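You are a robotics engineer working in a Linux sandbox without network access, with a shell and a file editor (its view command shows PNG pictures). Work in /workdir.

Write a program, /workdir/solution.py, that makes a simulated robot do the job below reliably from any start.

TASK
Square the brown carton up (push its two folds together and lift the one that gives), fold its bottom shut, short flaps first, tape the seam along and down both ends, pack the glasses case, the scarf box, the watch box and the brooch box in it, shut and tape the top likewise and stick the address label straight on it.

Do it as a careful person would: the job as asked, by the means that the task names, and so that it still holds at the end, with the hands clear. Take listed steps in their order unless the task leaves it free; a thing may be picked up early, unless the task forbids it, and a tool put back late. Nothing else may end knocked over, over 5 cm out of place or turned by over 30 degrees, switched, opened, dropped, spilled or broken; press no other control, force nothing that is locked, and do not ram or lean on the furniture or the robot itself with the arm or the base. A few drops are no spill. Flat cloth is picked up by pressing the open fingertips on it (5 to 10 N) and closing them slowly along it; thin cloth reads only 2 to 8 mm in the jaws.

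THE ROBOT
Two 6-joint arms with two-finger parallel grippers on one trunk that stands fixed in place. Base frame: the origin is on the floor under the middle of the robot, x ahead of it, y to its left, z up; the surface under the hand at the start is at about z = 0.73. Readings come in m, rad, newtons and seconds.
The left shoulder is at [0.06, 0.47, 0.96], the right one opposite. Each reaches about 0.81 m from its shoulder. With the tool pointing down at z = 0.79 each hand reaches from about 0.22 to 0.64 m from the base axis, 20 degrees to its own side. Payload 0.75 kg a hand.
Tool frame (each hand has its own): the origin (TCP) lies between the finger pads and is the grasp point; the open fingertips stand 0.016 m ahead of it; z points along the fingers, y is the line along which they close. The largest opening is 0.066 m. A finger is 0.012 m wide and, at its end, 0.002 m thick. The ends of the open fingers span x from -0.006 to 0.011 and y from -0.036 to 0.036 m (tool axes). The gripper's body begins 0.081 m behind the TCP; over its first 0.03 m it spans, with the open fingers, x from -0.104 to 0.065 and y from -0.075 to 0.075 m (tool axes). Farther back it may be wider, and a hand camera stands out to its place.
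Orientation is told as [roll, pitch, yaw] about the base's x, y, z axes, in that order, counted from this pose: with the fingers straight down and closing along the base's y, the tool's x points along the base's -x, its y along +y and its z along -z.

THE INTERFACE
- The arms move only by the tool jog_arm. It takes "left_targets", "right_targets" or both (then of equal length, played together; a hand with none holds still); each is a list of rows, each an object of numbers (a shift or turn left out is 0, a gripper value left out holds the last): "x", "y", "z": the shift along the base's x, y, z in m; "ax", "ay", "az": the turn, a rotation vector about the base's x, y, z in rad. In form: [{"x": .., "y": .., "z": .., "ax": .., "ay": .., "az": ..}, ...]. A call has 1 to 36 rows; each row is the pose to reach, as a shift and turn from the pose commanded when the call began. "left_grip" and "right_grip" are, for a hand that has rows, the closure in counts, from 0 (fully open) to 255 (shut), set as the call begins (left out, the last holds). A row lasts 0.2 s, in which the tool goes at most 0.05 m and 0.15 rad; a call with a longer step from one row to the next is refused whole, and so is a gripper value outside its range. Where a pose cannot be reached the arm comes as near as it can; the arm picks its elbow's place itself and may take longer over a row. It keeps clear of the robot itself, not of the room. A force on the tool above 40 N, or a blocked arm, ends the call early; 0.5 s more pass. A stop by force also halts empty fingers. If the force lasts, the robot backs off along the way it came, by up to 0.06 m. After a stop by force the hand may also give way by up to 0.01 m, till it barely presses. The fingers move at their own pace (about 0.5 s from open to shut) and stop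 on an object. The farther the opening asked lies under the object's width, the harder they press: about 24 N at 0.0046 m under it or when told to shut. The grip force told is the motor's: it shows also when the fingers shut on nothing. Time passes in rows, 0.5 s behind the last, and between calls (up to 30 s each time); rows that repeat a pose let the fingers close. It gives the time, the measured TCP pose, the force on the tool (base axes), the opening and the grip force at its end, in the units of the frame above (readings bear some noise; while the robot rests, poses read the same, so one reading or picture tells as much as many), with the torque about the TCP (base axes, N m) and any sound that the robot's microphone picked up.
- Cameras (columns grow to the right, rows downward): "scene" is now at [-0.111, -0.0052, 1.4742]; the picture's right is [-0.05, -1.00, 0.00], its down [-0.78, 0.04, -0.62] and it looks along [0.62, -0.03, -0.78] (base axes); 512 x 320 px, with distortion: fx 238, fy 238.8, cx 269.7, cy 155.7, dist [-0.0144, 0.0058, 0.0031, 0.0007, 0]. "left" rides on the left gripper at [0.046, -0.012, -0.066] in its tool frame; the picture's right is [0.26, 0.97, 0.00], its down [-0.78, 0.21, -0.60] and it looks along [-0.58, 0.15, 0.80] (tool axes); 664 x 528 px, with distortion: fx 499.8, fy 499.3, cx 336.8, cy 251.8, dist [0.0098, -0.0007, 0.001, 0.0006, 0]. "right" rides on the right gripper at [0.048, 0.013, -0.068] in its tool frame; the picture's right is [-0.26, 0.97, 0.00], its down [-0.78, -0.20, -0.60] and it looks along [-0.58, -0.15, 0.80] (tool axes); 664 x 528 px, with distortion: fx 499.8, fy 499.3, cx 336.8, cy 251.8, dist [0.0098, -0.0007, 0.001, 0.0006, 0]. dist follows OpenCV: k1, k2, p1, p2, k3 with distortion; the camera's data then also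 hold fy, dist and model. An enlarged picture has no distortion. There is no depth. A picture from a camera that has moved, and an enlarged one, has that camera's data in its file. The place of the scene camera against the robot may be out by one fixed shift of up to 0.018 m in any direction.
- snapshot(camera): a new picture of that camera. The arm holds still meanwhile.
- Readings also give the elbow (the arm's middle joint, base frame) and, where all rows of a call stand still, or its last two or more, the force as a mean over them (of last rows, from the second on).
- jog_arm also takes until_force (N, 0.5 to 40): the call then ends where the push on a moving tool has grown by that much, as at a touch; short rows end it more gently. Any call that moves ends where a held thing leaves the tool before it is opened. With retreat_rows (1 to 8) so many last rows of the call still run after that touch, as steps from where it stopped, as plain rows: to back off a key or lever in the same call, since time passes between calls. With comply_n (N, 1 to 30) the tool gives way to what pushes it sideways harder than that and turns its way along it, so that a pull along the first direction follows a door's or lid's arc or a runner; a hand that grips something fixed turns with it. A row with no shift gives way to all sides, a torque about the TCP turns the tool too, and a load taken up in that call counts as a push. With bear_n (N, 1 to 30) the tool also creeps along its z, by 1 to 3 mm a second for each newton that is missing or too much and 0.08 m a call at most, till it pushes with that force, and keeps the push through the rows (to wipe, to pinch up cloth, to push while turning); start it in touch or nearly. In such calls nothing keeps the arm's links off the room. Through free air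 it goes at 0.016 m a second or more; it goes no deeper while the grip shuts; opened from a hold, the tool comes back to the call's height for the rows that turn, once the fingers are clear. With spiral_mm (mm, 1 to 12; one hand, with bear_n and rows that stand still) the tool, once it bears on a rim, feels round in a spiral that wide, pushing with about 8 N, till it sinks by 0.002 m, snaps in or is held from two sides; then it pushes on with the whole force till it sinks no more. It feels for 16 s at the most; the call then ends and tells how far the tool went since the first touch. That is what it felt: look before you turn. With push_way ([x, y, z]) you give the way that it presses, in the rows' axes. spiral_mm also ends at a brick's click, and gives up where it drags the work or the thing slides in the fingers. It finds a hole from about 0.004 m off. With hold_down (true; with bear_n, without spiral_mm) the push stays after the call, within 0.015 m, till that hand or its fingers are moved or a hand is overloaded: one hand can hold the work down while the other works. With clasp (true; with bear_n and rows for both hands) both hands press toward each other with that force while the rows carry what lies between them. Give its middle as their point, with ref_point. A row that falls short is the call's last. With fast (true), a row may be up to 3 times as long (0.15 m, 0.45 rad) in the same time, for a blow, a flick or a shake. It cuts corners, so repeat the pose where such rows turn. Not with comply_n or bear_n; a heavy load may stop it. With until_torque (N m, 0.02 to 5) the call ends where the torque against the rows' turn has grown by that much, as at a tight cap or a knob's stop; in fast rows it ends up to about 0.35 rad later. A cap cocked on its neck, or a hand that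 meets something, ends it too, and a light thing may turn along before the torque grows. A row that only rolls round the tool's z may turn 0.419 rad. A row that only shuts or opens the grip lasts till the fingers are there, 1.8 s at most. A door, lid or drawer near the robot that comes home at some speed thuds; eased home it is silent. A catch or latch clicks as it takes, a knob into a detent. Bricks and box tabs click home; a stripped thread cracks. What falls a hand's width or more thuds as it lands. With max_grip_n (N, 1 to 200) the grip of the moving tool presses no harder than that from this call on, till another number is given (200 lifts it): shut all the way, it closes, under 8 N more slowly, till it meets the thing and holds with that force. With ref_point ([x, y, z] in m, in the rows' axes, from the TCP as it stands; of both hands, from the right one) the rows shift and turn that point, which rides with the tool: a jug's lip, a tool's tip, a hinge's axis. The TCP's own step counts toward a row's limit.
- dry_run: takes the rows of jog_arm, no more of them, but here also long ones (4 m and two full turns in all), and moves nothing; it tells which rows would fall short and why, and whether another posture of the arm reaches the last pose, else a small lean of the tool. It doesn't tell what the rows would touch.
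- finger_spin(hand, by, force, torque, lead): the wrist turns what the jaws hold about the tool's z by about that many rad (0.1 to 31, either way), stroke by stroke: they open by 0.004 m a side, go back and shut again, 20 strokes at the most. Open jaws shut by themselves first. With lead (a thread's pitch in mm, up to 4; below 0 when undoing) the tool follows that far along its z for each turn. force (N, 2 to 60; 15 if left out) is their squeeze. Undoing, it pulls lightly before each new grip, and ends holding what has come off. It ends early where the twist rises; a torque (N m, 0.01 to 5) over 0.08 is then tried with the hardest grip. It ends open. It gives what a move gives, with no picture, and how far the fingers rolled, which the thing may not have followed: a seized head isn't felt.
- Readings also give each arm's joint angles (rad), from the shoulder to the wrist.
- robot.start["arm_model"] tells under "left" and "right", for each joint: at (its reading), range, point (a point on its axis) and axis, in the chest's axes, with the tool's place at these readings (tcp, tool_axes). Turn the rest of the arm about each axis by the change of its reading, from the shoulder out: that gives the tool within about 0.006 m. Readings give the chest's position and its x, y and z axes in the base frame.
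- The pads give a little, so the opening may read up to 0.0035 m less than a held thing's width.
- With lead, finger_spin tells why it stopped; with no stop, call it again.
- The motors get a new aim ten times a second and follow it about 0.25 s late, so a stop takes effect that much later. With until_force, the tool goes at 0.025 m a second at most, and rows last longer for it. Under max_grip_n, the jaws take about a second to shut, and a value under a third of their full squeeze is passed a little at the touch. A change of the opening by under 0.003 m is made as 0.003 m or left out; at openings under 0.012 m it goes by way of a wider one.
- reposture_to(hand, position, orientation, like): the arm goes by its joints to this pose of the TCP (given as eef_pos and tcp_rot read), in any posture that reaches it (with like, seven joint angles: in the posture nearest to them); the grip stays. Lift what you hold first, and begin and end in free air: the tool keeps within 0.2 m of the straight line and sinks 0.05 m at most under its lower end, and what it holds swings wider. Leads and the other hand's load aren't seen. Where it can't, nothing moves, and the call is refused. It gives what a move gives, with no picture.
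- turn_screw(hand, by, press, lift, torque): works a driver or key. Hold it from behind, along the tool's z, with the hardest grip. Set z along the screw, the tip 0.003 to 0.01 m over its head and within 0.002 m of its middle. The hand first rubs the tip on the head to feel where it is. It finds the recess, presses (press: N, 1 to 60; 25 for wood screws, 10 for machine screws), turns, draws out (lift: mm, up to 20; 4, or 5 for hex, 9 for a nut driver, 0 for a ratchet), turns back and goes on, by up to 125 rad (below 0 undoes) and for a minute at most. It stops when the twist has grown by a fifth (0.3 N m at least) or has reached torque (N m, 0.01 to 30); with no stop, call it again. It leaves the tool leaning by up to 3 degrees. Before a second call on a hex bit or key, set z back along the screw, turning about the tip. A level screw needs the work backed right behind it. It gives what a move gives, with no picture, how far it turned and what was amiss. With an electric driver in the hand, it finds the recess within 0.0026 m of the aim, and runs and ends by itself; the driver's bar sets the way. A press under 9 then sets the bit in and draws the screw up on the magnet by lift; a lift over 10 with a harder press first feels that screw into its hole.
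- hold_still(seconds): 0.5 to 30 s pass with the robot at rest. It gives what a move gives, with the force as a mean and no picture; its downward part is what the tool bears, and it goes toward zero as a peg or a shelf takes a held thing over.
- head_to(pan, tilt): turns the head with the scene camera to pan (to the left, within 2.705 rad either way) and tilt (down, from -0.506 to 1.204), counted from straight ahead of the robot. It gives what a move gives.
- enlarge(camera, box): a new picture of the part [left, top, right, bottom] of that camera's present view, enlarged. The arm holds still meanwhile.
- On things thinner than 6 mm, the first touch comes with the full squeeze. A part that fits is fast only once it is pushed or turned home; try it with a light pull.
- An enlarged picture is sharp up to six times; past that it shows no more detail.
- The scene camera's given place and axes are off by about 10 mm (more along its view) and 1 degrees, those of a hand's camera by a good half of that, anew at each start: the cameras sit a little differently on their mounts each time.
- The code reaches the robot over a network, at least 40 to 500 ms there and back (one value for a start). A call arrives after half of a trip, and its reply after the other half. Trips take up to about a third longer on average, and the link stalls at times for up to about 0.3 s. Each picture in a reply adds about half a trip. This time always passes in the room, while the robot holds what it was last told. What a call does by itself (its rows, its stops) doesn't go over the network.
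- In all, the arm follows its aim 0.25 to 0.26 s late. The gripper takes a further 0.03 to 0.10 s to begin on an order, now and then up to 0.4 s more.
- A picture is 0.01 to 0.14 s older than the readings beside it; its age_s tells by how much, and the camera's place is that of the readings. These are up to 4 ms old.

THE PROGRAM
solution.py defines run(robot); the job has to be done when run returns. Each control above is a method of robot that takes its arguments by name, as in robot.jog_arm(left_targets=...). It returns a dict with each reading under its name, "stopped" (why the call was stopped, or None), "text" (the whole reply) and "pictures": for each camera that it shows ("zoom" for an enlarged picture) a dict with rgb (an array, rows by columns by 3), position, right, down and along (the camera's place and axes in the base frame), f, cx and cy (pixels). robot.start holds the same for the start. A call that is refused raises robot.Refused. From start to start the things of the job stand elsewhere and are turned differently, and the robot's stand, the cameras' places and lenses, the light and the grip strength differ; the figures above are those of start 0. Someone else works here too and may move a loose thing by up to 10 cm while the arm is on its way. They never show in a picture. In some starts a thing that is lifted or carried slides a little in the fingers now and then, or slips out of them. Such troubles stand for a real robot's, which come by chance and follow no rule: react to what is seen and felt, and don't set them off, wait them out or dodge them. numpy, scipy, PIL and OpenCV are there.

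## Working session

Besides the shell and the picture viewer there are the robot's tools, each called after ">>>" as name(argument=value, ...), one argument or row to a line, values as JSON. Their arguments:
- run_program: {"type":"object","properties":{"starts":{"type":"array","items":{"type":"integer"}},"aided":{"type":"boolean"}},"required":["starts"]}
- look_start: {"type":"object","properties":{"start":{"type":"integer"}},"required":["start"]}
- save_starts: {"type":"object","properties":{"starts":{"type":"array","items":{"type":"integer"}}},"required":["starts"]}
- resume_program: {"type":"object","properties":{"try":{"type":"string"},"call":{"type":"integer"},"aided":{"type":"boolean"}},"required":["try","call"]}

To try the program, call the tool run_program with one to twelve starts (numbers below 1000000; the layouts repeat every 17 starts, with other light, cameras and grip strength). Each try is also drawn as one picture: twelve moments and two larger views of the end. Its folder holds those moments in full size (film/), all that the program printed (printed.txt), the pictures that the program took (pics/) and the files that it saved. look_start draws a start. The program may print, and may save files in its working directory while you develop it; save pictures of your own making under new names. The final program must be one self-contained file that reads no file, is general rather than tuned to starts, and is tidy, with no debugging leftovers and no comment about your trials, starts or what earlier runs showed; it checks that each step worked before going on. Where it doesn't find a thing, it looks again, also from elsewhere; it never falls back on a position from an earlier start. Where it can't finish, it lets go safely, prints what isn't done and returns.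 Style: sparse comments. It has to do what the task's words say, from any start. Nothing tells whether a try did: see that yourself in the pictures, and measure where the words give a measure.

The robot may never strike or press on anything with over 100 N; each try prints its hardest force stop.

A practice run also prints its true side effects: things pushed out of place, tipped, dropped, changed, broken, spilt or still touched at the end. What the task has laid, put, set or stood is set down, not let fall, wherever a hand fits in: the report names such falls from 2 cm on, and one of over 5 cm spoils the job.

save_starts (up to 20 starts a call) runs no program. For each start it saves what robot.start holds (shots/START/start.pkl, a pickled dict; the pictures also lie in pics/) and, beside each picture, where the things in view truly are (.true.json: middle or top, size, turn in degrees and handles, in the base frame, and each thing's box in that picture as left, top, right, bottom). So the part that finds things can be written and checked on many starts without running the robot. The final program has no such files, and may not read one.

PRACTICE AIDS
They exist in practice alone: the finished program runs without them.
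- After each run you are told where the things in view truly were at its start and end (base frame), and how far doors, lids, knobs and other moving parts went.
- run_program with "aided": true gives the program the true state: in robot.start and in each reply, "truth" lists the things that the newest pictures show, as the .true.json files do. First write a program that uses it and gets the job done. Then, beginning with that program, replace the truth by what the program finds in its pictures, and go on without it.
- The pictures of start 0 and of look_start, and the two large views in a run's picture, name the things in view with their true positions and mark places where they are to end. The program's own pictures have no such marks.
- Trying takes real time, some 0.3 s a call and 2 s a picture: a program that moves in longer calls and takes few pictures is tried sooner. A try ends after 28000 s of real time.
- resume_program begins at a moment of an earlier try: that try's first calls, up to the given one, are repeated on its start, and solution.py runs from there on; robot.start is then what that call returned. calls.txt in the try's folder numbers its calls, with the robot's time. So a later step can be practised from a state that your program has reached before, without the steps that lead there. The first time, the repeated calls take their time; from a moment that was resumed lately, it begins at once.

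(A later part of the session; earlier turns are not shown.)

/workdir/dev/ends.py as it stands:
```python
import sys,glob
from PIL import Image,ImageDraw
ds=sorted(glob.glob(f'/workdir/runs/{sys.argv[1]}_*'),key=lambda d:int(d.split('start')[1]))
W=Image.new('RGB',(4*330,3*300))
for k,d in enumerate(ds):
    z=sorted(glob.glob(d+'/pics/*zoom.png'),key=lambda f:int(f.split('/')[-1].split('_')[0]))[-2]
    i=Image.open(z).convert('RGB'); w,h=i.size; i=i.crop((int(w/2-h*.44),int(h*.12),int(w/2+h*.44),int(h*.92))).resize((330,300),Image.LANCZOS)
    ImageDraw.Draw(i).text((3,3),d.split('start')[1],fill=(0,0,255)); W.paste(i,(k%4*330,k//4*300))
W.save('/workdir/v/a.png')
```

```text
truly, at the start (base frame, m): brown carton middle [0.438, -0.085, 0.732], turned -83.0 degrees; glasses case middle [0.473, 0.186, 0.748], turned -87.0 degrees; brown carton inside top [0.393, -0.09, 0.818], turned -83.0 degrees; scarf box middle [0.594, 0.141, 0.745], turned 84.0 degrees; watch box middle [0.358, 0.124, 0.75], turned -149.0 degrees; brooch box middle [0.435, 0.317, 0.744], turned -166.0 degrees; address label middle [0.686, 0.183, 0.805], turned -101.0 degrees; brown carton left bottom flap middle [0.344, -0.061, 0.739], turned to 0.0 degrees (shut 90.0, open 0.0); brown carton front bottom flap middle [0.344, -0.096, 0.732], turned to 0.0 degrees (shut 90.0, open 0.0); brown carton left wall middle [0.433, -0.05, 0.739], turned to 2.0 degrees (shut 90.0, open 0.0); brown carton back bottom flap middle [0.364, -0.265, 0.742], turned to 0.0 degrees (shut 90.0, open 0.0); brown carton left top flap middle [0.523, -0.04, 0.739], turned to 0.0 degrees (shut 90.0, open 0.0); brown carton back wall middle [0.458, -0.254, 0.742], turned to 178.0 degrees (shut 90.0, open 0.0); brown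 carton front top flap middle [0.531, -0.074, 0.732], turned to 0.0 degrees (shut 90.0, open 0.0); brown carton back top flap middle [0.551, -0.243, 0.742], turned to 0.0 degrees (shut 90.0, open 0.0); phone bridge middle [0.567, 0.345, 0.747], turned -90.0 degrees
truly, at the end (base frame, m): brown carton middle [0.389, -0.234, 0.782], turned 154.0 degrees; scarf box middle [0.373, -0.175, 0.752], turned 155.0 degrees; address label middle [0.449, -0.114, 0.835], turned -116.0 degrees; battery pack middle [0.392, 0.54, 0.753], turned -86.0 degrees; purple turntable middle [0.382, 0.705, 0.739], turned -90.0 degrees; side rail middle [0.567, 0.512, 0.747], turned -90.0 degrees; light bar middle [0.567, 0.461, 0.752], turned 0.0 degrees; side rail middle [0.567, 0.562, 0.747], turned -90.0 degrees; light bar middle [0.567, 0.409, 0.752], turned 0.0 degrees; bar rest middle [0.567, 0.45, 0.736], turned -90.0 degrees; phone bridge middle [0.567, 0.345, 0.747], turned -90.0 degrees; orange t-shirt middle [0.59, -0.759, 0.76], its own corners (two of the hem, then the upper outer ends) [[0.603, -0.793, 0.737], [0.607, -0.766, 0.731], [0.675, -0.701, 0.731], [0.489, -0.787, 0.731]], the middle of its top edge [0.572, -0.715, 0.732], 21% lying open; red tape gun middle [0.531, -0.446, 0.759], turned 22.0 degrees
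truly, parts that move: brown carton left bottom flap turns from 90 (shut) to 0 (open) degrees: 0 at the start, 0 to 147 on the way, 89.7 at the end; brown carton front bottom flap turns from 90 (shut) to 0 (open) degrees: 0 at the start, -1.2 to 90.3 on the way, 90 at the end; brown carton left wall turns from 90 (shut) to 0 (open) degrees: 2 at the start, 2 to 135 on the way, 88.1 at the end; brown carton back bottom flap turns from 90 (shut) to 0 (open) degrees: 0 at the start, -1.3 to 90.3 on the way, 90 at the end; brown carton left top flap turns from 90 (shut) to 0 (open) degrees: 0 at the start, -1.5 to 125.1 on the way, 90 at the end; brown carton back wall turns from 90 (shut) to 0 (open) degrees: 178 at the start, 45 to 178 on the way, 91.9 at the end; brown carton front top flap turns from 90 (shut) to 0 (open) degrees: 0 at the start, -86.3 to 90.3 on the way, 90.1 at the end; brown carton back top flap turns from 90 (shut) to 0 (open) degrees: 0 at the start, -80.3 to 90.3 on the way, 90.3 at the end
MARK 12:stick_the_label_on cpu 4 call 884 t=1363.9
label 0.9826144 [5.413 6.3   0.   ] -0.1639808987803993

start 139: the program ran to its end; ended at 1441 s after 783 calls; force stops 0; side effects: none; picture: runs/148_start139/film.png
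truly, at the start (base frame, m): brown carton middle [0.487, -0.145, 0.732], turned -90.0 degrees; glasses case middle [0.453, 0.105, 0.748], turned -89.0 degrees; brown carton inside top [0.442, -0.145, 0.818], turned -90.0 degrees; scarf box middle [0.537, 0.105, 0.745], turned -92.0 degrees; watch box middle [0.367, 0.055, 0.75], turned -88.0 degrees; brooch box middle [0.39, 0.233, 0.744], turned 113.0 degrees; address label middle [0.65, 0.115, 0.805], turned -90.0 degrees; brown carton left bottom flap middle [0.397, -0.11, 0.739], turned to 0.0 degrees (shut 90.0, open 0.0); brown carton front bottom flap middle [0.393, -0.145, 0.732], turned to 0.0 degrees (shut 90.0, open 0.0); brown carton left wall middle [0.487, -0.11, 0.739], turned to 2.0 degrees (shut 90.0, open 0.0); brown carton back bottom flap middle [0.393, -0.315, 0.742], turned to 0.0 degrees (shut 90.0, open 0.0); brown carton back wall middle [0.487, -0.315, 0.742], turned to 178.0 degrees (shut 90.0, open 0.0); brown carton left top flap middle [0.577, -0.11, 0.739], turned to 0.0 degrees (shut 90.0, open 0.0); brown carton front top flap middle [0.581, -0.145, 0.732], turned to 0.0 degrees (shut 90.0, open 0.0); phone bridge middle [0.567, 0.295, 0.747], turned -90.0 degrees; brown carton back top flap middle [0.581, -0.315, 0.742], turned to 0.0 degrees (shut 90.0, open 0.0)
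truly, at the end (base frame, m): brown carton middle [0.392, -0.242, 0.782], turned 156.0 degrees; scarf box middle [0.371, -0.181, 0.752], turned 157.0 degrees; address label middle [0.446, -0.124, 0.835], turned -114.0 degrees; battery pack middle [0.392, 0.49, 0.753], turned -86.0 degrees; purple turntable middle [0.382, 0.655, 0.739], turned -90.0 degrees; red tape gun middle [0.504, -0.565, 0.759], turned 10.0 degrees; side rail middle [0.567, 0.512, 0.747], turned -90.0 degrees; side rail middle [0.567, 0.462, 0.747], turned -90.0 degrees; light bar middle [0.567, 0.411, 0.752], turned 0.0 degrees; bar rest middle [0.567, 0.4, 0.736], turned -90.0 degrees; light bar middle [0.567, 0.359, 0.752], turned 0.0 degrees; orange t-shirt middle [0.59, -0.809, 0.76], its own corners (two of the hem, then the upper outer ends) [[0.604, -0.843, 0.737], [0.607, -0.816, 0.731], [0.675, -0.751, 0.731], [0.489, -0.837, 0.731]], the middle of its top edge [0.572, -0.765, 0.732], 21% lying open; phone bridge middle [0.567, 0.295, 0.747], turned -90.0 degrees
truly, parts that move: brown carton left bottom flap turns from 90 (shut) to 0 (open) degrees: 0 at the start, 0 to 147.9 on the way, 89.7 at the end; brown carton front bottom flap turns from 90 (shut) to 0 (open) degrees: 0 at the start, -1.2 to 90.3 on the way, 90 at the end; brown carton left wall turns from 90 (shut) to 0 (open) degrees: 2 at the start, 2 to 135 on the way, 88.8 at the end; brown carton back bottom flap turns from 90 (shut) to 0 (open) degrees: 0 at the start, 0 to 90.3 on the way, 90 at the end; brown carton back wall turns from 90 (shut) to 0 (open) degrees: 178 at the start, 45 to 178 on the way, 91.2 at the end; brown carton left top flap turns from 90 (shut) to 0 (open) degrees: 0 at the start, -1.3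 to 126.2 on the way, 90 at the end; brown carton front top flap turns from 90 (shut) to 0 (open) degrees: 0 at the start, -81.4 to 90.3 on the way, 90 at the end; brown carton back top flap turns from 90 (shut) to 0 (open) degrees: 0 at the start, -82.2 to 90.3 on the way, 90.2 at the end
MARK 12:stick_the_label_on cpu 5 call 783 t=1441.0
label 0.99174345 [-0.885  2.828  0.   ] -0.36345772919580915

start 143: the program ran to its end; ended at 1283 s after 837 calls; force stops 0; side effects: none; picture: runs/148_start143/film.png
truly, at the start (base frame, m): glasses case middle [0.357, 0.092, 0.748], turned -89.0 degrees; brown carton inside top [0.258, -0.192, 0.818], turned -76.0 degrees; scarf box middle [0.433, 0.111, 0.745], turned -85.0 degrees; watch box middle [0.274, 0.158, 0.75], turned 4.0 degrees; brooch box middle [0.34, 0.301, 0.744], turned -82.0 degrees; address label middle [0.531, 0.078, 0.805], turned -76.0 degrees; brown carton back top flap middle [0.433, -0.324, 0.742], turned to 0.0 degrees (shut 90.0, open 0.0); brown carton front top flap middle [0.392, -0.159, 0.732], turned to 0.0 degrees (shut 90.0, open 0.0); brown carton left top flap middle [0.38, -0.126, 0.739], turned to 0.0 degrees (shut 90.0, open 0.0); brown carton back wall middle [0.342, -0.347, 0.742], turned to 178.0 degrees (shut 90.0, open 0.0); brown carton left wall middle [0.293, -0.148, 0.739], turned to 2.0 degrees (shut 90.0, open 0.0); label feeder middle [0.556, 0.084, 0.767], turned -76.0 degrees; phone bridge middle [0.467, 0.295, 0.747], turned -90.0 degrees; brown carton back bottom flap middle [0.251, -0.369, 0.742], turned to 0.0 degrees (shut 90.0, open 0.0); brown carton left bottom flap middle [0.205, -0.169, 0.739], turned to 0.0 degrees (shut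 90.0, open 0.0); leaflet middle [0.711, -0.334, 0.863], turned -92.0 degrees
truly, at the end (base frame, m): brown carton middle [0.365, -0.222, 0.782], turned 153.0 degrees; brown carton inside top [0.404, -0.145, 0.738], turned 153.0 degrees; scarf box middle [0.345, -0.159, 0.752], turned -26.0 degrees; address label middle [0.424, -0.104, 0.835], turned -116.0 degrees; battery pack middle [0.292, 0.49, 0.753], turned -86.0 degrees; side rail middle [0.467, 0.512, 0.747], turned -90.0 degrees; side rail middle [0.467, 0.462, 0.747], turned -90.0 degrees; purple turntable middle [0.282, 0.655, 0.739], turned -90.0 degrees; light bar middle [0.467, 0.411, 0.752], turned 0.0 degrees; red tape gun middle [0.429, -0.518, 0.759], turned 20.0 degrees; bar rest middle [0.467, 0.4, 0.736], turned -90.0 degrees; light bar middle [0.467, 0.359, 0.752], turned 0.0 degrees; orange t-shirt middle [0.49, -0.809, 0.76], its own corners (two of the hem, then the upper outer ends) [[0.503, -0.843, 0.737], [0.507, -0.816, 0.731], [0.575, -0.751, 0.731], [0.389, -0.837, 0.731]], the middle of its top edge [0.472, -0.765, 0.732], 21% lying open; phone bridge middle [0.467, 0.295, 0.747], turned -90.0 degrees
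truly, parts that move: brown carton back top flap turns from 90 (shut) to 0 (open) degrees: 0 at the start, -79.1 to 90.3 on the way, 90 at the end; brown carton front top flap turns from 90 (shut) to 0 (open) degrees: 0 at the start, -83.9 to 90.3 on the way, 89.2 at the end; brown carton left top flap turns from 90 (shut) to 0 (open) degrees: 0 at the start, 0 to 126.2 on the way, 89.7 at the end; brown carton back wall turns from 90 (shut) to 0 (open) degrees: 178 at the start, 45 to 178 on the way, 92 at the end; brown carton left wall turns from 90 (shut) to 0 (open) degrees: 2 at the start, 2 to 135 on the way, 88 at the end; brown carton back bottom flap turns from 90 (shut) to 0 (open) degrees: 0 at the start, -1.5 to 90.3 on the way, 90 at the end; brown carton left bottom flap turns from 90 (shut) to 0 (open) degrees: 0 at the start, 0 to 144.9 on the way, 89.7 at the end; brown carton front bottom flap turns from 90 (shut) to 0 (open) degrees: 0 at the start, -0.8 to 90.3 on the way, 90 at the end
MARK 12:stick_the_label_on cpu 4 call 837 t=1283.4
label 0.9916143 [1.779 4.171 0.   ] 1.2112007016420454
```

```bash
cd /workdir; ls runs | tail -15; for d in runs/148*; do echo $d; ls $d | head -3; done | head -40; wc -l src/*.py
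```

```text
145_start45
146_start45
147_start45
148_start126
148_start130
148_start131
148_start132
148_start133
148_start134
148_start135
148_start136
148_start137
148_start138
148_start139
148_start143
runs/148_start126
calls.txt
film
film.png
runs/148_start130
calls.txt
film
film.png
runs/148_start131
calls.txt
film
film.png
runs/148_start132
calls.txt
film
film.png
runs/148_start133
calls.txt
film
film.png
runs/148_start134
calls.txt
film
film.png
runs/148_start135
calls.txt
film
film.png
runs/148_start136
calls.txt
film
film.png
runs/148_start137
calls.txt
film
film.png
runs/148_start138
calls.txt
film
film.png
   215 src/10_geometry.py
   332 src/20_rig.py
   133 src/30_calibration.py
   141 src/40_seeing.py
   435 src/45_things.py
   486 src/50_carton.py
   412 src/60_tape.py
   260 src/70_pack.py
    78 src/80_label.py
    98 src/90_job.py
  2590 total
```

```bash
cd /workdir; for d in runs/148*; do echo "== $d"; cat $d/printed.txt | head -12; grep -E "Trouble|left at|beside" $d/log.txt | cut -c1-170 | head -14; done; python dev/ends.py 148
```

```text
== runs/148_start126
MARK 12:stick_the_label_on cpu 4 call 798 t=1390.9
label 0.98433554 [-2.282 -1.709  0.   ] -0.03932744140173783
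   beside 24 50 0.4 0.41 [ 0.415 -0.166  0.   ]
   left at [-1.  3. -6.]
   beside 31 50 0.24 0.4 [ 0.434 -0.156  0.   ]
   left at [-3.  2. -5.]
== runs/148_start130
MARK 12:stick_the_label_on cpu 4 call 758 t=1326.2
label 0.9802383 [-2.037  3.572  0.   ] -0.3238766129072133
   beside 24 50 0.37 0.41 [ 0.428 -0.16   0.   ]
   left at [-2. -0. -5.]
Trouble: the left hand cannot reach [ 0.46 -0.15  0.91]
   beside 17 50 0.41 0.41 [ 0.43  -0.154  0.   ]
   left at [ 1.  5. -5.]
== runs/148_start131
MARK 12:stick_the_label_on cpu 5 call 771 t=1367.8
label 0.98994726 [2.914 0.62  0.   ] 2.2728987318960354
   beside 24 50 0.35 0.41 [ 0.419 -0.171  0.   ]
   left at [-1.  2. -5.]
   beside 31 50 0.27 0.4 [ 0.428 -0.159  0.   ]
   left at [-3.  4. -5.]
== runs/148_start132
MARK 12:stick_the_label_on cpu 4 call 1405 t=2187.5
label 0.9900429 [-1.391  1.571  0.   ] 0.390765584921971
   beside 31 50 0.22 0.4 [ 0.435 -0.168  0.   ]
   left at [-1.  0. -2.]
   beside 31 50 0.17 0.4 [ 0.436 -0.168  0.   ]
   left at [-2. -1. -3.]
   beside 24 50 0.27 0.4 [ 0.435 -0.167  0.   ]
   left at [-0.  3. -3.]
   beside 24 50 0.27 0.4 [ 0.435 -0.167  0.   ]
   left at [-2.  4. -3.]
   beside 24 50 0.4 0.41 [ 0.423 -0.158  0.   ]
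   left at [-2.  5. -3.]
   beside 24 50 0.4 0.41 [ 0.423 -0.159  0.   ]
   left at [-10.   5.  -3.]
== runs/148_start133
MARK 12:stick_the_label_on cpu 4 call 764 t=1342.1
label 0.98182005 [1.277 2.698 0.   ] 0.917116222427975
   beside 17 50 0.41 0.41 [ 0.411 -0.169  0.   ]
   left at [ 0.  2. -6.]
   beside 17 50 0.41 0.41 [ 0.423 -0.152  0.   ]
   left at [ 1.  3. -5.]
== runs/148_start134
MARK 12:stick_the_label_on cpu 5 call 756 t=1500.2
label 0.9858199 [ 2.855 -0.168  0.   ] 1.0407185734710767
   beside 31 50 0.25 0.4 [ 0.432 -0.173  0.   ]
   left at [-3.  2. -4.]
   beside 24 50 0.36 0.41 [ 0.429 -0.157  0.   ]
   left at [-2.  4. -4.]
== runs/148_start135
MARK 12:stick_the_label_on cpu 4 call 737 t=1270.1
label 0.98373777 [ 7.833 -0.006  0.   ] 1.7878194227896727
   beside 24 50 0.35 0.41 [ 0.424 -0.169  0.   ]
   left at [-3.  2. -4.]
   beside 31 50 0.26 0.4 [ 0.437 -0.159  0.   ]
   left at [-2.  5. -4.]
== runs/148_start136
MARK 12:stick_the_label_on cpu 4 call 769 t=1457.7
label 0.9913405 [-0.82   2.723  0.   ] 0.7650738937797564
   beside 24 50 0.4 0.41 [ 0.414 -0.17   0.   ]
   left at [-1.  2. -5.]
   beside 24 50 0.34 0.41 [ 0.429 -0.161  0.   ]
   left at [-2.  3. -6.]
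== runs/148_start137
MARK 12:stick_the_label_on cpu 4 call 805 t=1493.6
label 0.98427415 [ 1.282 -1.648  0.   ] 0.5738103017137953
Trouble: stopped in row 12 (right hand): the held thing left the tool; the commanded pose is now the measured one
   beside 17 50 0.41 0.41 [ 0.415 -0.165  0.   ]
   left at [-1.  6. -6.]
   beside 17 50 0.41 0.41 [ 0.423 -0.149  0.   ]
   left at [-2.  2. -6.]
== runs/148_start138
MARK 12:stick_the_label_on cpu 4 call 884 t=1363.9
label 0.9826144 [5.413 6.3   0.   ] -0.1639808987803993
   beside 24 50 0.27 0.4 [ 0.438 -0.166  0.   ]
   left at [ 1.  4. -6.]
   beside 31 50 0.31 0.4 [ 0.44  -0.156  0.   ]
   left at [-5.  3. -6.]
== runs/148_start139
MARK 12:stick_the_label_on cpu 5 call 783 t=1441.0
label 0.99174345 [-0.885  2.828  0.   ] -0.36345772919580915
   beside 24 50 0.33 0.41 [ 0.426 -0.168  0.   ]
   left at [-0.  6. -4.]
   beside 24 50 0.36 0.41 [ 0.427 -0.165  0.   ]
   left at [-1.  4. -5.]
== runs/148_start143
MARK 12:stick_the_label_on cpu 4 call 837 t=1283.4
label 0.9916143 [1.779 4.171 0.   ] 1.2112007016420454
   beside 17 50 0.41 0.41 [ 0.416 -0.16   0.   ]
   left at [ 0.  8. -5.]
   beside 24 50 0.35 0.41 [ 0.426 -0.154  0.   ]
   left at [ 0.  2. -5.]
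```

View /workdir/v/a.png

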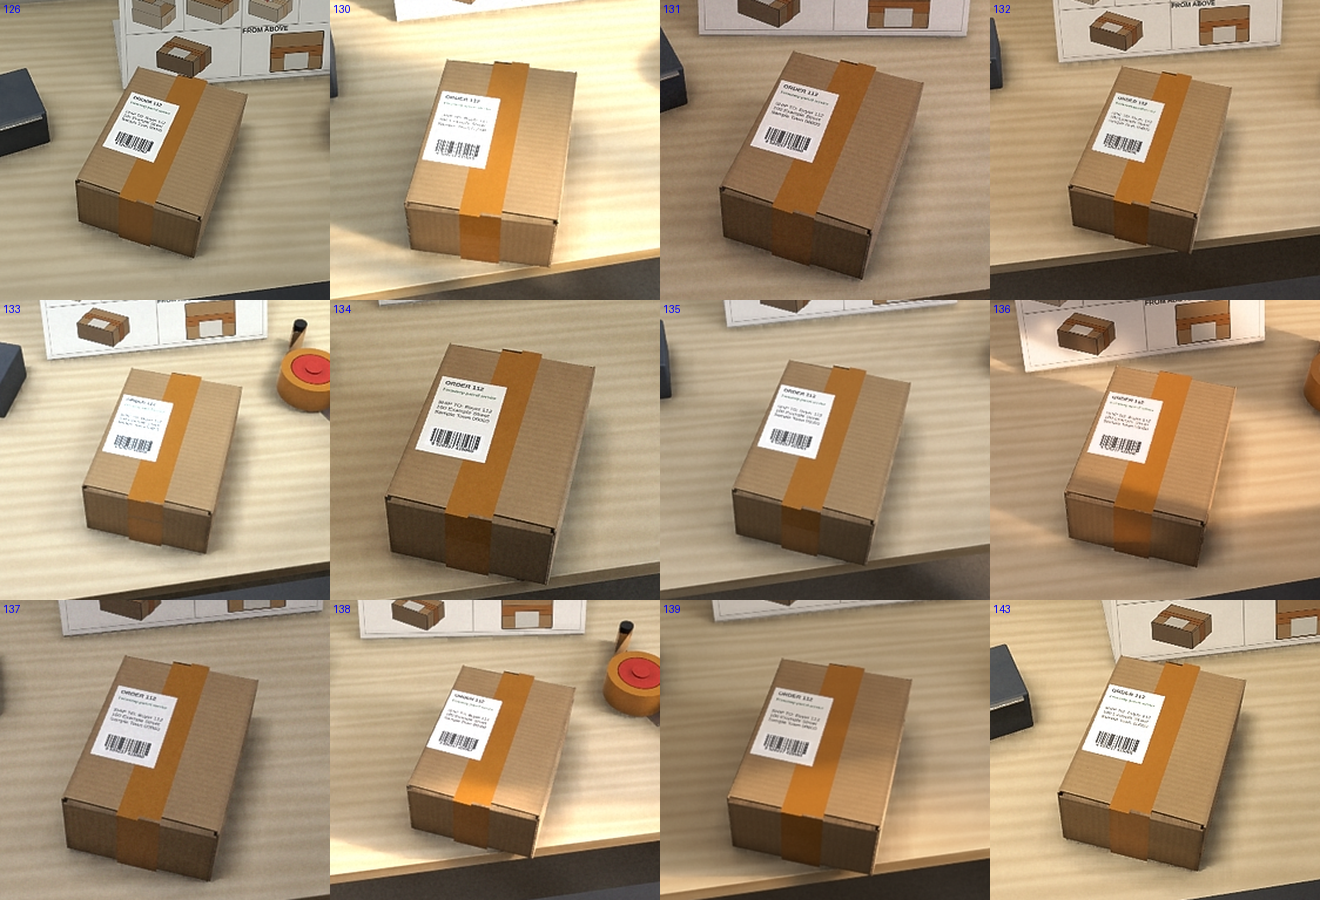

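```bash
cd /workdir; cat src/60_tape.py; grep -nE "MARK|cells|level|beside|Trouble|tape" runs/148_start132/log.txt | cut -c1-200 | head -90
```

```text
# Taping

GUN_GRIP, GUN_TAIL, GUN_MIDDLE = vec((-0.2, 0.037, -0.0115), (-0.24, 0.037, 0), (-0.12, 0.05, 0))
GUN_WEIGHT, GUN_IN_HAND = 3.0, (ry(rad(-42)) @ DOWN @ rz(np.pi)).T @ rx(rad(-8.5))
GUN_EDGE = np.linspace((-0.17, 0.0465, 0.019), (-0.226, 0.0485, 0.019), 100)
GUN_BALLS = vec((0, 0, 0, 0.03), (-0.05, 0.02, 0, 0.03), (-0.106, 0.061, 0, 0.06), (-0.2, 0.037, 0, 0.022), (-0.28, 0.037, 0, 0.022))
UPRIGHT, STEEP = 86, 75
END, TOP, DEPTH = LONG / 2 + BOARD + ROLLER, BOARD + ROLLER, 0.058
BESIDE = -0.005, 0.06, BOARD + 0.004


def hold_gun(rig, origin, axes):
    rig.gun = origin, axes
    rig.load["right"] = [np.c_[origin + GUN_BALLS[:, :3] @ axes.T, GUN_BALLS[:, 3]]]
    rig.weight["right"] = GUN_WEIGHT, origin + axes @ GUN_MIDDLE


def slipped(hold, droop=0.0, aside=0.0, rock=0.0):
    """The gun's origin and axes in the hand after it has turned about the grip and slid."""
    origin, axes = hold
    turned = axes @ turn(vec(0, droop, rock))
    return origin + axes @ (GUN_GRIP + Z * aside) - turned @ GUN_GRIP, turned


def spot_rock(view, pose):
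    """The handle rocks between the jaws. The hand's own camera sees its edge, and so by how much the nose is up."""
    steps = cv2.Sobel(cv2.GaussianBlur(np.sqrt(view.rgb.astype(np.float32)), (0, 0), 1.5), cv2.CV_32F, 1, 0)
    rocks, sides = [a.ravel() for a in np.meshgrid(rad(np.arange(-10, 12, 0.25)), np.arange(-0.006, 0.006, 0.0001))]
    edges = (GUN_EDGE - GUN_GRIP) @ rz(-rocks) + sides[:, None, None] * Y
    worth = view.sample(pose[0] + edges @ (pose[1] @ GUN_IN_HAND).T, np.minimum(np.linalg.norm(steps, axis=2), 4)).mean(1)
    spot_rock.last = worth.max(), sides[worth.argmax()], view.pixel(pose[0] + edges[worth.argmax()] @ (pose[1] @ GUN_IN_HAND).T)  #dev
    return rocks[worth > worth.max() - 0.1].mean() if worth.max() > 2 else None


def gun_arc(gun, grip, angles, skew):
    """The hand on the gun's handle while this is raised about the nose, and then lifted off."""
    nose = gun.at(X * 0.005) * (1, 1, 0) + Z * TABLE
    points = [nose + turn(heading(gun.yaw + np.pi / 2) * rad(a)) @ (gun.at(grip) - nose) for a in angles]
    return [(p, rz(gun.yaw + rad(skew) + np.pi) @ DOWN) for p in points + [points[-1] + Z * 0.04]]


def gun_way(gun):
    return roomiest("right", [gun_arc(gun, GUN_GRIP, (0, 7, 15, 25, 35, 45), skew) for skew in (0, -4, 4, -8, 8)], 0.12)


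def handy(gun):
    return not gun.flipped and min(slack("right", pose) for pose in gun_way(gun)) > -0.02


def homeward(gun, home):
    """Ways to raise the gun by its tail until it hangs, and to lay it down at home. The leaning hand decides to which side."""
    options = []
    for pull, skew in itertools.product((0, 0.5, 1), (0, 180)):
        up = gun_arc(gun, GUN_TAIL, range(0, 76, 15), skew)
        up = [tip_at(p + (up[0][0] - p) * (pull, pull, 0) - Z * 0.004, R) for p, R in up]
        arc = gun_arc(home, GUN_TAIL, range(0, 76, 15), skew + 180 * gun.flipped)
        down = [tip_at(p - Z * 0.002, turn(heading(home.yaw - np.pi / 2) * rad(lean)) @ R)
                for (p, R), lean in zip(arc + arc[-1:], (0, 0, 0, 10, 20, 32, 32, 8))]
        options.append((up, down[::-1]))
    return max(options, key=lambda ways: min(0.15, *[slack("right", pose) for pose in ways[0] + ways[1]]))


def grasp_handle(rig, pose):
    rig.line("right", (pose[0] + Z * 0.035, pose[1]), speed=0.02)
    rig.settle("right")
    rig.line("right", pose, speed=0.01)
    if abs(rig.grip("right", 0, rest=6, max_grip_n=12) - 0.021) > 0.006:
        raise Failed("the jaws are not on the handle")


def bring_gun_home(rig, gun):
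    up, down = homeward(gun, rig.home)
    grasp_handle(rig, up[0])
    rig.weight["right"] = GUN_WEIGHT, np.zeros(3)
    rig.line("right", *up[1:], speed=0.012)
    rig.load["right"] = [vec((0, 0, 0.13, 0.08), (0, 0, 0.22, 0.05))]
    rig.note("hanging")
    rig.go("right", down[0], pace=0.5)
    rig.note("hanging")
    rig.load["right"], rig.weight["right"] = (), (GUN_WEIGHT / 2, np.zeros(3))
    for way in (down[1:], down[::-1] + down, down[::-1] + down):
        rig.line("right", *way, speed=0.01, rest=1)
        view = rig.zoom(rig.home.middle, 3.2)
        if likeness(view, evidence(rig, view, ["red", "tape"], ["table"]), rig.home.parts(GUN_ROLL))[0] > 0.2:
            break
    rig.weight["right"] = 0.0, np.zeros(3)
    rig.grip("right", 0.05, max_grip_n=200)
    rig.shift("right", Z * 0.08, speed=0.02)
    keep(rig, rig.home)


def fetch_gun(rig):
    """In a light grip the gun's nose stays down as the handle is raised, until the handle rests against the gripper's body."""
    def hover(gun):
        p, R = gun_way(gun)[0] if handy(gun) or not rig.home else homeward(gun, rig.home)[0][0]
        rig.go("right", (p + Z * 0.09, R), grip=0.055)

    def find(gun):
        return keep(rig, rig.search("tape gun", lambda view: spot_gun(rig, view, gun) or spot_flipped_gun(rig, view), gun.middle, 3.2, ["right"]))

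    def take(way):
        grasp_handle(rig, way[0])
        rig.weight["right"] = GUN_WEIGHT / 2, np.zeros(3)
        rig.line("right", *way[1:-1], (way[-2][0] + Z * 0.008, way[-2][1]), speed=0.012)
        rig.grip("right", 0, rest=6, max_grip_n=200)
        hold_gun(rig, *slipped((GUN_IN_HAND @ -GUN_GRIP, GUN_IN_HAND), aside=0.009))
        rig.line("right", way[-1], speed=0.02)
        if not holding(rig, "right"):
            raise Failed("the tape gun has left the hand")

    for _ in range(5):
        gun = approach(rig.things["tape gun"], hover, find)
        rig.home = rig.home or gun
        try:
            if handy(gun):
                return take(gun_way(gun))
            bring_gun_home(rig, gun)
        except Failed as trouble:
            print("Taking the tape gun again:", trouble)
            rig.gun = None
            rig.withdraw("right")
    raise Failed("the tape gun cannot be taken")


def put_gun_back(rig):
    """Sets the sunken nose down first and lays the handle down round it."""
    way = gun_way(keep(rig, rig.home))[::-1]
    rig.go("right", way[0], pace=0.6)
    rig.line("right", way[1], speed=0.01)
    rig.weight["right"] = 0.0, np.zeros(3)
    rig.line("right", *way[2:], speed=0.01, rest=1, max_grip_n=12)
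    rig.grip("right", 0.05, max_grip_n=200)
    rig.load["right"], rig.gun = (), None
    rig.shift("right", Z * 0.08, speed=0.02)


def beside_seam(rig, box):
    """The left hand over, on and pressing on the left flap, out of the gun's way, and the opening that keeps both tips on it.

    It turns toward the robot and stands steeper as far as its reach and the things beside the carton ask."""
    def poses(turned, tilt):
        way, point = heading(box.yaw + rad(turned - 90)), box.at(*BESIDE)
        R = facing(slanted(way, tilt), way)
        return [pressing("left", tip_at(point + Z * up, R), -Z * press, point) for up, press in ((0.04, 0), (0, 0), (0, 9))]

    def worth(option):
        way = poses(*option)
        return (min(0.18, *[slack("left", pose) for pose in way]) + 10 * min(0.02, clearance("left", way[1], rig.others(*CARTON)))
                - 0.001 * (option[0] - option[1]))

    turned, tilt = max(itertools.product((17, 24, 31, 38, 45), (50, 46)), key=worth)
    print("   beside", turned, tilt, round(worth((17, 50)), 2), round(worth((turned, tilt)), 2), box.middle)  #dev
    return poses(turned, tilt), min(FULL, 0.022 / np.sin(rad(turned)))


class Taping:
    """Rolls tape up the far end, along the seam and down the near end. The left hand holds the flaps until the tape does."""

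    def __init__(self, rig, astride):
        self.rig, self.box, self.astride = rig, rig.things["carton"].near_yaw(0), astride
        self.aside, self.force, self.rock, self.lean, self.skew = 0.0, 1.0, 0.0, 0.0, 0.0

    def pose(self, along, up, pitch=STEEP, ahead=0.0, press=0.0):
        """The roller on the seam's line and the gun's nose down by pitch."""
        box = self.box
        push = (box.along * ahead - Z * press) * self.force
        gun = rz(self.skew) @ facing(self.lean * Z - box.across, box.along * np.cos(rad(pitch)) - Z * np.sin(rad(pitch)))
        origin, axes = slipped(self.rig.gun, rock=self.rock)
        point, R = box.at(along, self.aside, up), gun @ axes.T
        return pressing("right", (point - R @ origin, R), push, point)

    def roll(self, *steps, speed=0.006, **options):
        self.rig.line("right", *[self.pose(*s) for s in steps], speed=speed, swing=0.06, **options)

    def where(self):
        p, R = self.rig.pose("right")
        return (p + R @ slipped(self.rig.gun, rock=self.rock)[0] - self.box.at(0, 0)) @ rz(self.box.yaw)

    def see_gun(self, spread):
        """Fits how the gun sits in the hand. Neither the tape on the carton nor the roll's card core tells anything."""
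        def shape(x, parts=(GUN_ROLL, GUN_HANDLE, GUN_STRIP)):
            origin, axes = slipped(rig.gun, *x, self.rock)
            return [p + (origin + part @ axes.T) @ R.T for part in parts]

        rig, box = self.rig, self.box
        if not holding(rig, "right"):
            raise Failed("the tape gun has left the hand")
        p, R = rig.pose("right")
        view = rig.zoom(shape((0, 0))[0].mean(0), 3.6)
        strip = outline(view, [slab(box.middle, box.yaw, LONG + 0.012, 0.052, box.rim - 0.05, box.rim + BOARD)])
        found = evidence(rig, view, ["red", "tape"]) - strip * evidence(rig, view, ["tape"], [])
        for reach in (1, 3):
            x = fit([(view, found, shape)], np.zeros(2), vec(spread) * reach, stay=60)
            match, seen = edge_match(view, found * (1 - outline(view, shape(x, [GUN_CORE]))), shape(x, [GUN_ROLL]))
            print(f"   hold {np.degrees(x[0]):.1f} {x[1] * 1000:.1f} match {match:.2f} {seen:.2f}", end="")  #dev
            if match > 0.72 and seen > 0.15 and abs(x).max() < 0.3:
                hold_gun(rig, *slipped(rig.gun, *x))
                return True
        return False

    def look(self):
        """The gun hides the carton's far end, so only a shift across the seam is believed."""
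        with contextlib.suppress(Failed):
            box = find_box(self.rig, self.box)
            self.box = keep(self.rig, Box(box.at((self.box.middle - box.middle) @ box.along, 0), box.yaw, box.rim, box.flaps))
        self.see_gun((0.025, 0.0003))
        gshow(self)

    def see_rock(self):
        """Tells whether the gun has rocked since the last look."""
        before, seen = self.rock, spot_rock(self.rig.look("right"), self.rig.pose("right"))
        self.rock = before if seen is None else seen
        print(f"   r {np.degrees(self.rock):.1f}/{spot_rock.last[0]:.1f}", end="")  #dev
        return abs(self.rock - before) > rad(1.5)

    def arrive(self):
        for along in (0.12, 0.09, 0.06):
            self.rig.go("right", self.pose(along, 0.09), pace=0.6)
            self.see_rock()
            if self.see_gun((0.06, 0.007)):
                gshow(self, "arrived")
                return
        raise Failed("the tape gun is not seen in the hand")

    def come_to(self, *steps):
        """Brings the roller through free air to a place just off the carton."""
        self.roll(*steps, speed=0.012, rest=1)
        self.see_rock()
        self.roll(steps[-1])
        self.rig.settle("right")
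        gshow(self, "pre")

    def correct(self, error):
        """The roller is so far, in the carton's axes, from where it was thought to be."""
        origin, axes = self.rig.gun
        hold_gun(self.rig, origin + rz(self.box.yaw) @ error @ self.rig.pose("right")[1], axes)

    def bear(self, along, up, pitch, ahead, press):
        """Presses the roller on the carton, and learns from where it comes to rest how far it is from the hand."""
        out, sunk = unit((-ahead, 0, press)), 0.0
        for _ in range(10):
            self.roll((along, up, pitch, ahead, press), rest=1)
            rocked = self.see_rock()
            miss = np.clip((self.where() - (along, 0, up)) @ out, -0.005, 0.01)
            self.correct(-out * miss)
            sunk -= miss
            print(f"   give {miss * 1000:.1f}", end="")  #dev
            if sunk > 0.022:
                break
            if abs(miss) < 0.002 and not rocked:
                return
            if rocked and ahead > 0:
                self.roll((along - 0.002, self.where()[2], pitch), (along - 0.002, up, pitch))
        raise Failed("the roller does not come to bear on the carton")

    def bear_on_line(self, along, up=TOP, pitch=STEEP, ahead=0, press=5):
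        """The roller is eased and set right if it has run off the seam's line."""
        self.bear(along, up, pitch, ahead, press)
        self.look()
        if abs(self.where()[1] - self.aside) > 0.004:
            self.roll((along, up, pitch), (along - 0.003 * np.sign(ahead), up + 0.003 * np.sign(press), pitch), rest=1)
            self.rig.settle("right")
            self.roll((along, up, pitch))
            self.bear(along, up, pitch, ahead, press)
            gshow(self, "righted")

    def far_end(self):
        self.come_to((END + 0.018, 0.04, UPRIGHT), (END + 0.018, -DEPTH, UPRIGHT))
        self.bear_on_line(END, -DEPTH, UPRIGHT, -3.5, 0)
        self.bear(END, -0.032, UPRIGHT - 2, -3.5, 0)
        self.roll((END, -0.004, UPRIGHT - 4, -3.5), speed=0.005, rest=1)
        gshow(self, "up")
        self.roll((END + 0.004, 0.002), (END, TOP + 0.018), speed=0.01)

    def left_off(self):
        """How far the left fingertips are from their place beside the seam, in the carton's axes."""
        return (self.rig.tip("left") - self.box.at(*BESIDE)) @ rz(self.box.yaw)

    def lift_left(self):
        p, R = self.rig.pose("left")
        if norm(self.left_off()) < 0.1:
            self.rig.line("left", (p, R), (p + Z * 0.04 + self.box.across * 0.015, R), speed=0.015)

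    def make_way(self):
        rig, box = self.rig, self.box
        if self.astride:
            rig.line("left", on_seam(box, HOLD), on_seam(box, HOLD - 0.01, 0.02, 0.03), on_seam(box, HOLD - 0.03, 0.1, 0.05), speed=0.02)
        else:
            self.lift_left()
        self.astride = False
        way, opening = beside_seam(rig, box)
        rig.go("left", way[0], grip=opening)
        rig.settle("left")
        rig.line("left", *way[1:], speed=0.01)

    def seam(self):
        """Tells whether it got to the end."""
        stops, rips = (0.105, 0.075, 0.03, -0.02, -0.075, -0.125), self.rig.rips
        self.come_to((stops[0], TOP + 0.018))
        for here, there in zip(stops, stops[1:]):
            self.bear_on_line(here)
            if self.astride and there < 0:
                if self.rig.rips == rips:
                    self.roll((here, TOP), (here, TOP + 0.08))
                    return False
                self.make_way()
            self.roll((there, TOP, STEEP, 0, 5))
        return True

    def near_end(self):
        """The jaws bear the push best if the gun lies as flat as the robot's platform allows, and leans and turns against the gripper.

        Weak jaws bear little more than the tape needs, so the push grows only while no tape is heard to come off the roll."""
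        rig, high = self.rig, self.box.rim > LOW_RIM
        pitches = (12, 20) if high else (28, 33)
        pitch, push = [np.interp(rig.now["right_grip_force"], (21, 25), span) for span in (pitches, (2.4, 3.1))]
        self.roll((-END + 0.004, TOP - 0.002, STEEP, 0, 2), (-END - 0.016, 0.014))
        rig.settle("right")
        self.look()
        print("   left at", (self.left_off() * 1000).round())  #dev
        if abs(self.left_off()[1:]).max() > 0.014:
            self.make_way()
        mark(self.rig, "off")
        self.lean, self.skew = 0.15, rad(5 if high else 9)
        stops, most = (0.01, 0.034, DEPTH), push + 0.7
        self.come_to((-END - 0.022, 0.012, pitch), (-END - 0.022, -stops[0], pitch))
        self.correct(X * 0.005)
        self.bear(-END, -stops[0], pitch, push, 0)
        gshow(self, "wall")
        for here, there in zip(stops, stops[1:]):
            rips = rig.rips
            self.bear(-END, -there, pitch, push, 0)
            gshow(self, "wall")
            while rig.rips == rips and push < most:
                push += 0.4
                self.roll((-END, -there, pitch), (-END, -here, pitch))
                for depth in (here, there):
                    self.bear(-END, -depth, pitch, push, 0)
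                    gshow(self, "wall")
        self.roll((-END - 0.015, -DEPTH + 0.005, pitches[1]), (-END - 0.03, 0.02, pitches[1]), (-END - 0.035, 0.06, 45), speed=0.012)

    def strip(self, far, top, near):
        self.rock = self.lean = self.skew = 0.0
        self.arrive()
        if far:
            self.far_end()
        if top and not self.seam():
            return
        if near and not top:
            self.come_to((0.05, 0.06), (-0.09, 0.06), (-0.09, TOP + 0.018))
            self.bear_on_line(-0.09)
        if near:
            self.near_end()
        else:
            self.rig.shift("right", Z * 0.08, speed=0.012)


def taped(view, middles, across):
    """Which of these spots on a wall show tape: the colour changes sharply at both its edges."""
    def colour(offset):
        spots = vec([[m + Z * a + across * (offset + b) for a in np.linspace(-0.004, 0.004, 5) for b in (-0.002, 0, 0.002)] for m in middles])
        return np.log(np.median(view.sample(spots), 1) + 4.0)

    steps = [[colour(shift + side * 0.018) - colour(shift + side * 0.03) for side in (-1, 1)] for shift in np.linspace(-0.009, 0.009, 7)]
    contrast = np.linalg.norm(steps, axis=-1).min(1).max(0)
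    print("   cells", contrast.round(2))  #dev
    return contrast > 0.12


def seam_taped(rig, box):
    """Which stretches of the seam, from the near end on, show tape."""
    spots = [box.at(a, b, BOARD) for a in np.linspace(-0.108, 0.108, 10) for b in (-0.012, -0.006, 0.006, 0.012)]
    view = rig.zoom(box.at(-0.02, 0), 3.2)
    shares = view.sample(vec(spots).reshape(10, 4, 3), evidence(rig, view, ["tape"], ["carton", "table"])).mean(1)
    print("   cells", shares.round(1))  #dev
    return shares > 0.2


def end_taped(rig, box, end):
    """The far end is out of the scene camera's view, so the right hand goes and looks."""
    spots = [box.at(end * (LONG / 2 + BOARD), 0, -depth) for depth in np.linspace(0.01, 0.049 if end < 0 else 0.043, 3)]
    if end < 0:
        view = rig.zoom(spots[1], 4)
    else:
        view = rig.peer("right", spots[1], [box.at(*at) for at in ((0.21, 0, 0.12), (0.19, -0.03, 0.14), (0.19, -0.08, 0.13),
                                                                    (0.19, -0.12, 0.1), (0.17, -0.1, 0.12), (0.16, -0.07, 0.14))])
    if view: rig.walls = getattr(rig, "walls", []) + [view.sample(plane(box.at(end * (LONG / 2 + BOARD), .07, .015), -Z * .0005, -box.across * .0005, 200, 280))]; cv2.imwrite("walls.png", np.hstack(rig.walls)[..., ::-1])  #dev
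    return taped(view, spots, box.across) if view else np.ones(3, bool)


def tape_seam(rig, astride):
    """Lays a strip, and more tape wherever a bare spot shows."""
    taping, far, top, near = Taping(rig, astride), *np.zeros((3, 3), bool)
    for taping.aside, taping.force in ((0.002, 1), (0.004, 1.15), (-0.004, 1.2), (0.008, 1.25)):
        if not taping.astride:
            taping.make_way()
        fetch_gun(rig)
        taping.box = find_box(rig, taping.box)
        mark(rig, "gun")
        taping.strip(not far.all(), not top.all(), not near.all())
        put_gun_back(rig)
        box = taping.box = find_box(rig, taping.box)
        far = far if far.all() else end_taped(rig, box, 1)
        top, near = seam_taped(rig, box) & (not taping.astride), end_taped(rig, box, -1)
        if far.all() and top.all() and near.all():
            break
    if not (far[:2].all() and top.all() and near[:2].all()):
        raise Failed("the tape does not cover the seam and both ends")
    taping.lift_left()
    rig.home = None
1:MARK 0:find_the_things cpu 12 call 47 t=89.9
15:MARK 1:square_the_carton_up cpu 21 call 154 t=295.7
19:MARK 2:stand_it_on_its_top cpu 1 call 171 t=321.7
20:level False [ 0.403 -0.182] l87.9 l90.0 r90.4 f0.0 b0.3 up [ 0.001 -0.002] l e=[ 6 -1  9] F=[0 1 6] r e=[ 4 -3  4] F=[ 1 -3  6]
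23:MARK 3:fold_the_bottom's_short_flaps cpu 1 call 184 t=350.7
25:MARK 4:turn_it_for_taping cpu 1 call 196 t=373.1
30:MARK gun call 233 t=433.6
47:   beside 31 50 0.22 0.4 [ 0.435 -0.168  0.   ]
58:MARK off call 367 t=580.9
68:   cells [0.02 0.03 0.02]
69:   cells [1. 1. 1. 1. 1. 1. 1. 1. 1. 1.]
70:   cells [0.05 0.03 0.04]
71:   beside 31 50 0.17 0.4 [ 0.436 -0.168  0.   ]
72:MARK gun call 455 t=704.0
88:MARK off call 504 t=770.4
98:   cells [0.4  0.47 0.49]
99:   cells [1. 1. 1. 1. 1. 1. 1. 1. 1. 1.]
100:   cells [0.03 0.04 0.05]
101:   beside 24 50 0.27 0.4 [ 0.435 -0.167  0.   ]
102:MARK gun call 567 t=869.7
109:MARK off call 590 t=907.2
119:   cells [1. 1. 1. 1. 1. 1. 1. 1. 1. 1.]
120:   cells [0.04 0.03 0.05]
121:   beside 24 50 0.27 0.4 [ 0.435 -0.167  0.   ]
122:MARK gun call 656 t=1002.8
130:MARK off call 680 t=1040.8
141:   cells [1. 1. 1. 1. 1. 1. 1. 1. 1. 1.]
142:   cells [0.65 0.57 0.05]
143:taped: c=[0. 0. 0.] long=[1. 0. 0.] up=[0. 0. 1.] wall ? B ? ? ? ? T ? ? ? ?
144:MARK 5:shut_and_tape_the_bottom cpu 43 call 725 t=1111.0
148:   cells [-1. -1. -1. -1. -1. -1. -1. -1. -1. -1.]
149:MARK 6:turn_it_upright cpu 2 call 744 t=1142.4
151:MARK 7:spread_the_top's_long_flaps cpu 1 call 755 t=1173.6
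218:MARK 8:pack_the_four_things cpu 10 call 979 t=1591.4
220:MARK 9:turn_it_for_taping cpu 1 call 992 t=1610.4
221:level False [ 0.417 -0.16 ] l87.9 l89.8 ? f89.5 b90.0 up [-0.002 -0.008] l e=[-13 -12   8] F=[-4  3  6] r e=[ 4 -2  5] F=[1 0 6]
224:MARK 10:fold_the_top's_short_flaps cpu 1 call 1008 t=1643.3
233:MARK gun call 1057 t=1722.2
259:   beside 24 50 0.4 0.41 [ 0.423 -0.158  0.   ]
269:MARK off call 1198 t=1877.8
279:   cells [0.63 0.55 0.25]
280:   cells [1. 1. 1. 1. 1. 1. 1. 1. 1. 1.]
281:   cells [0.04 0.04 0.37]
282:   beside 24 50 0.4 0.41 [ 0.423 -0.159  0.   ]
283:MARK gun call 1271 t=1983.9
291:MARK off call 1306 t=2033.0
302:   cells [1. 1. 1. 1. 1. 1. 1. 1. 1. 1.]
303:   cells [0.67 0.59 0.39]
304:taped: c=[0. 0. 0.] long=[1. 0. 0.] up=[0. 0. 1.] wall ? B ? ? ? ? T ? ? ? ?
305:MARK 11:shut_and_tape_the_top cpu 28 call 1362 t=2111.3
312:MARK 12:stick_the_label_on cpu 4 call 1405 t=2187.5
```

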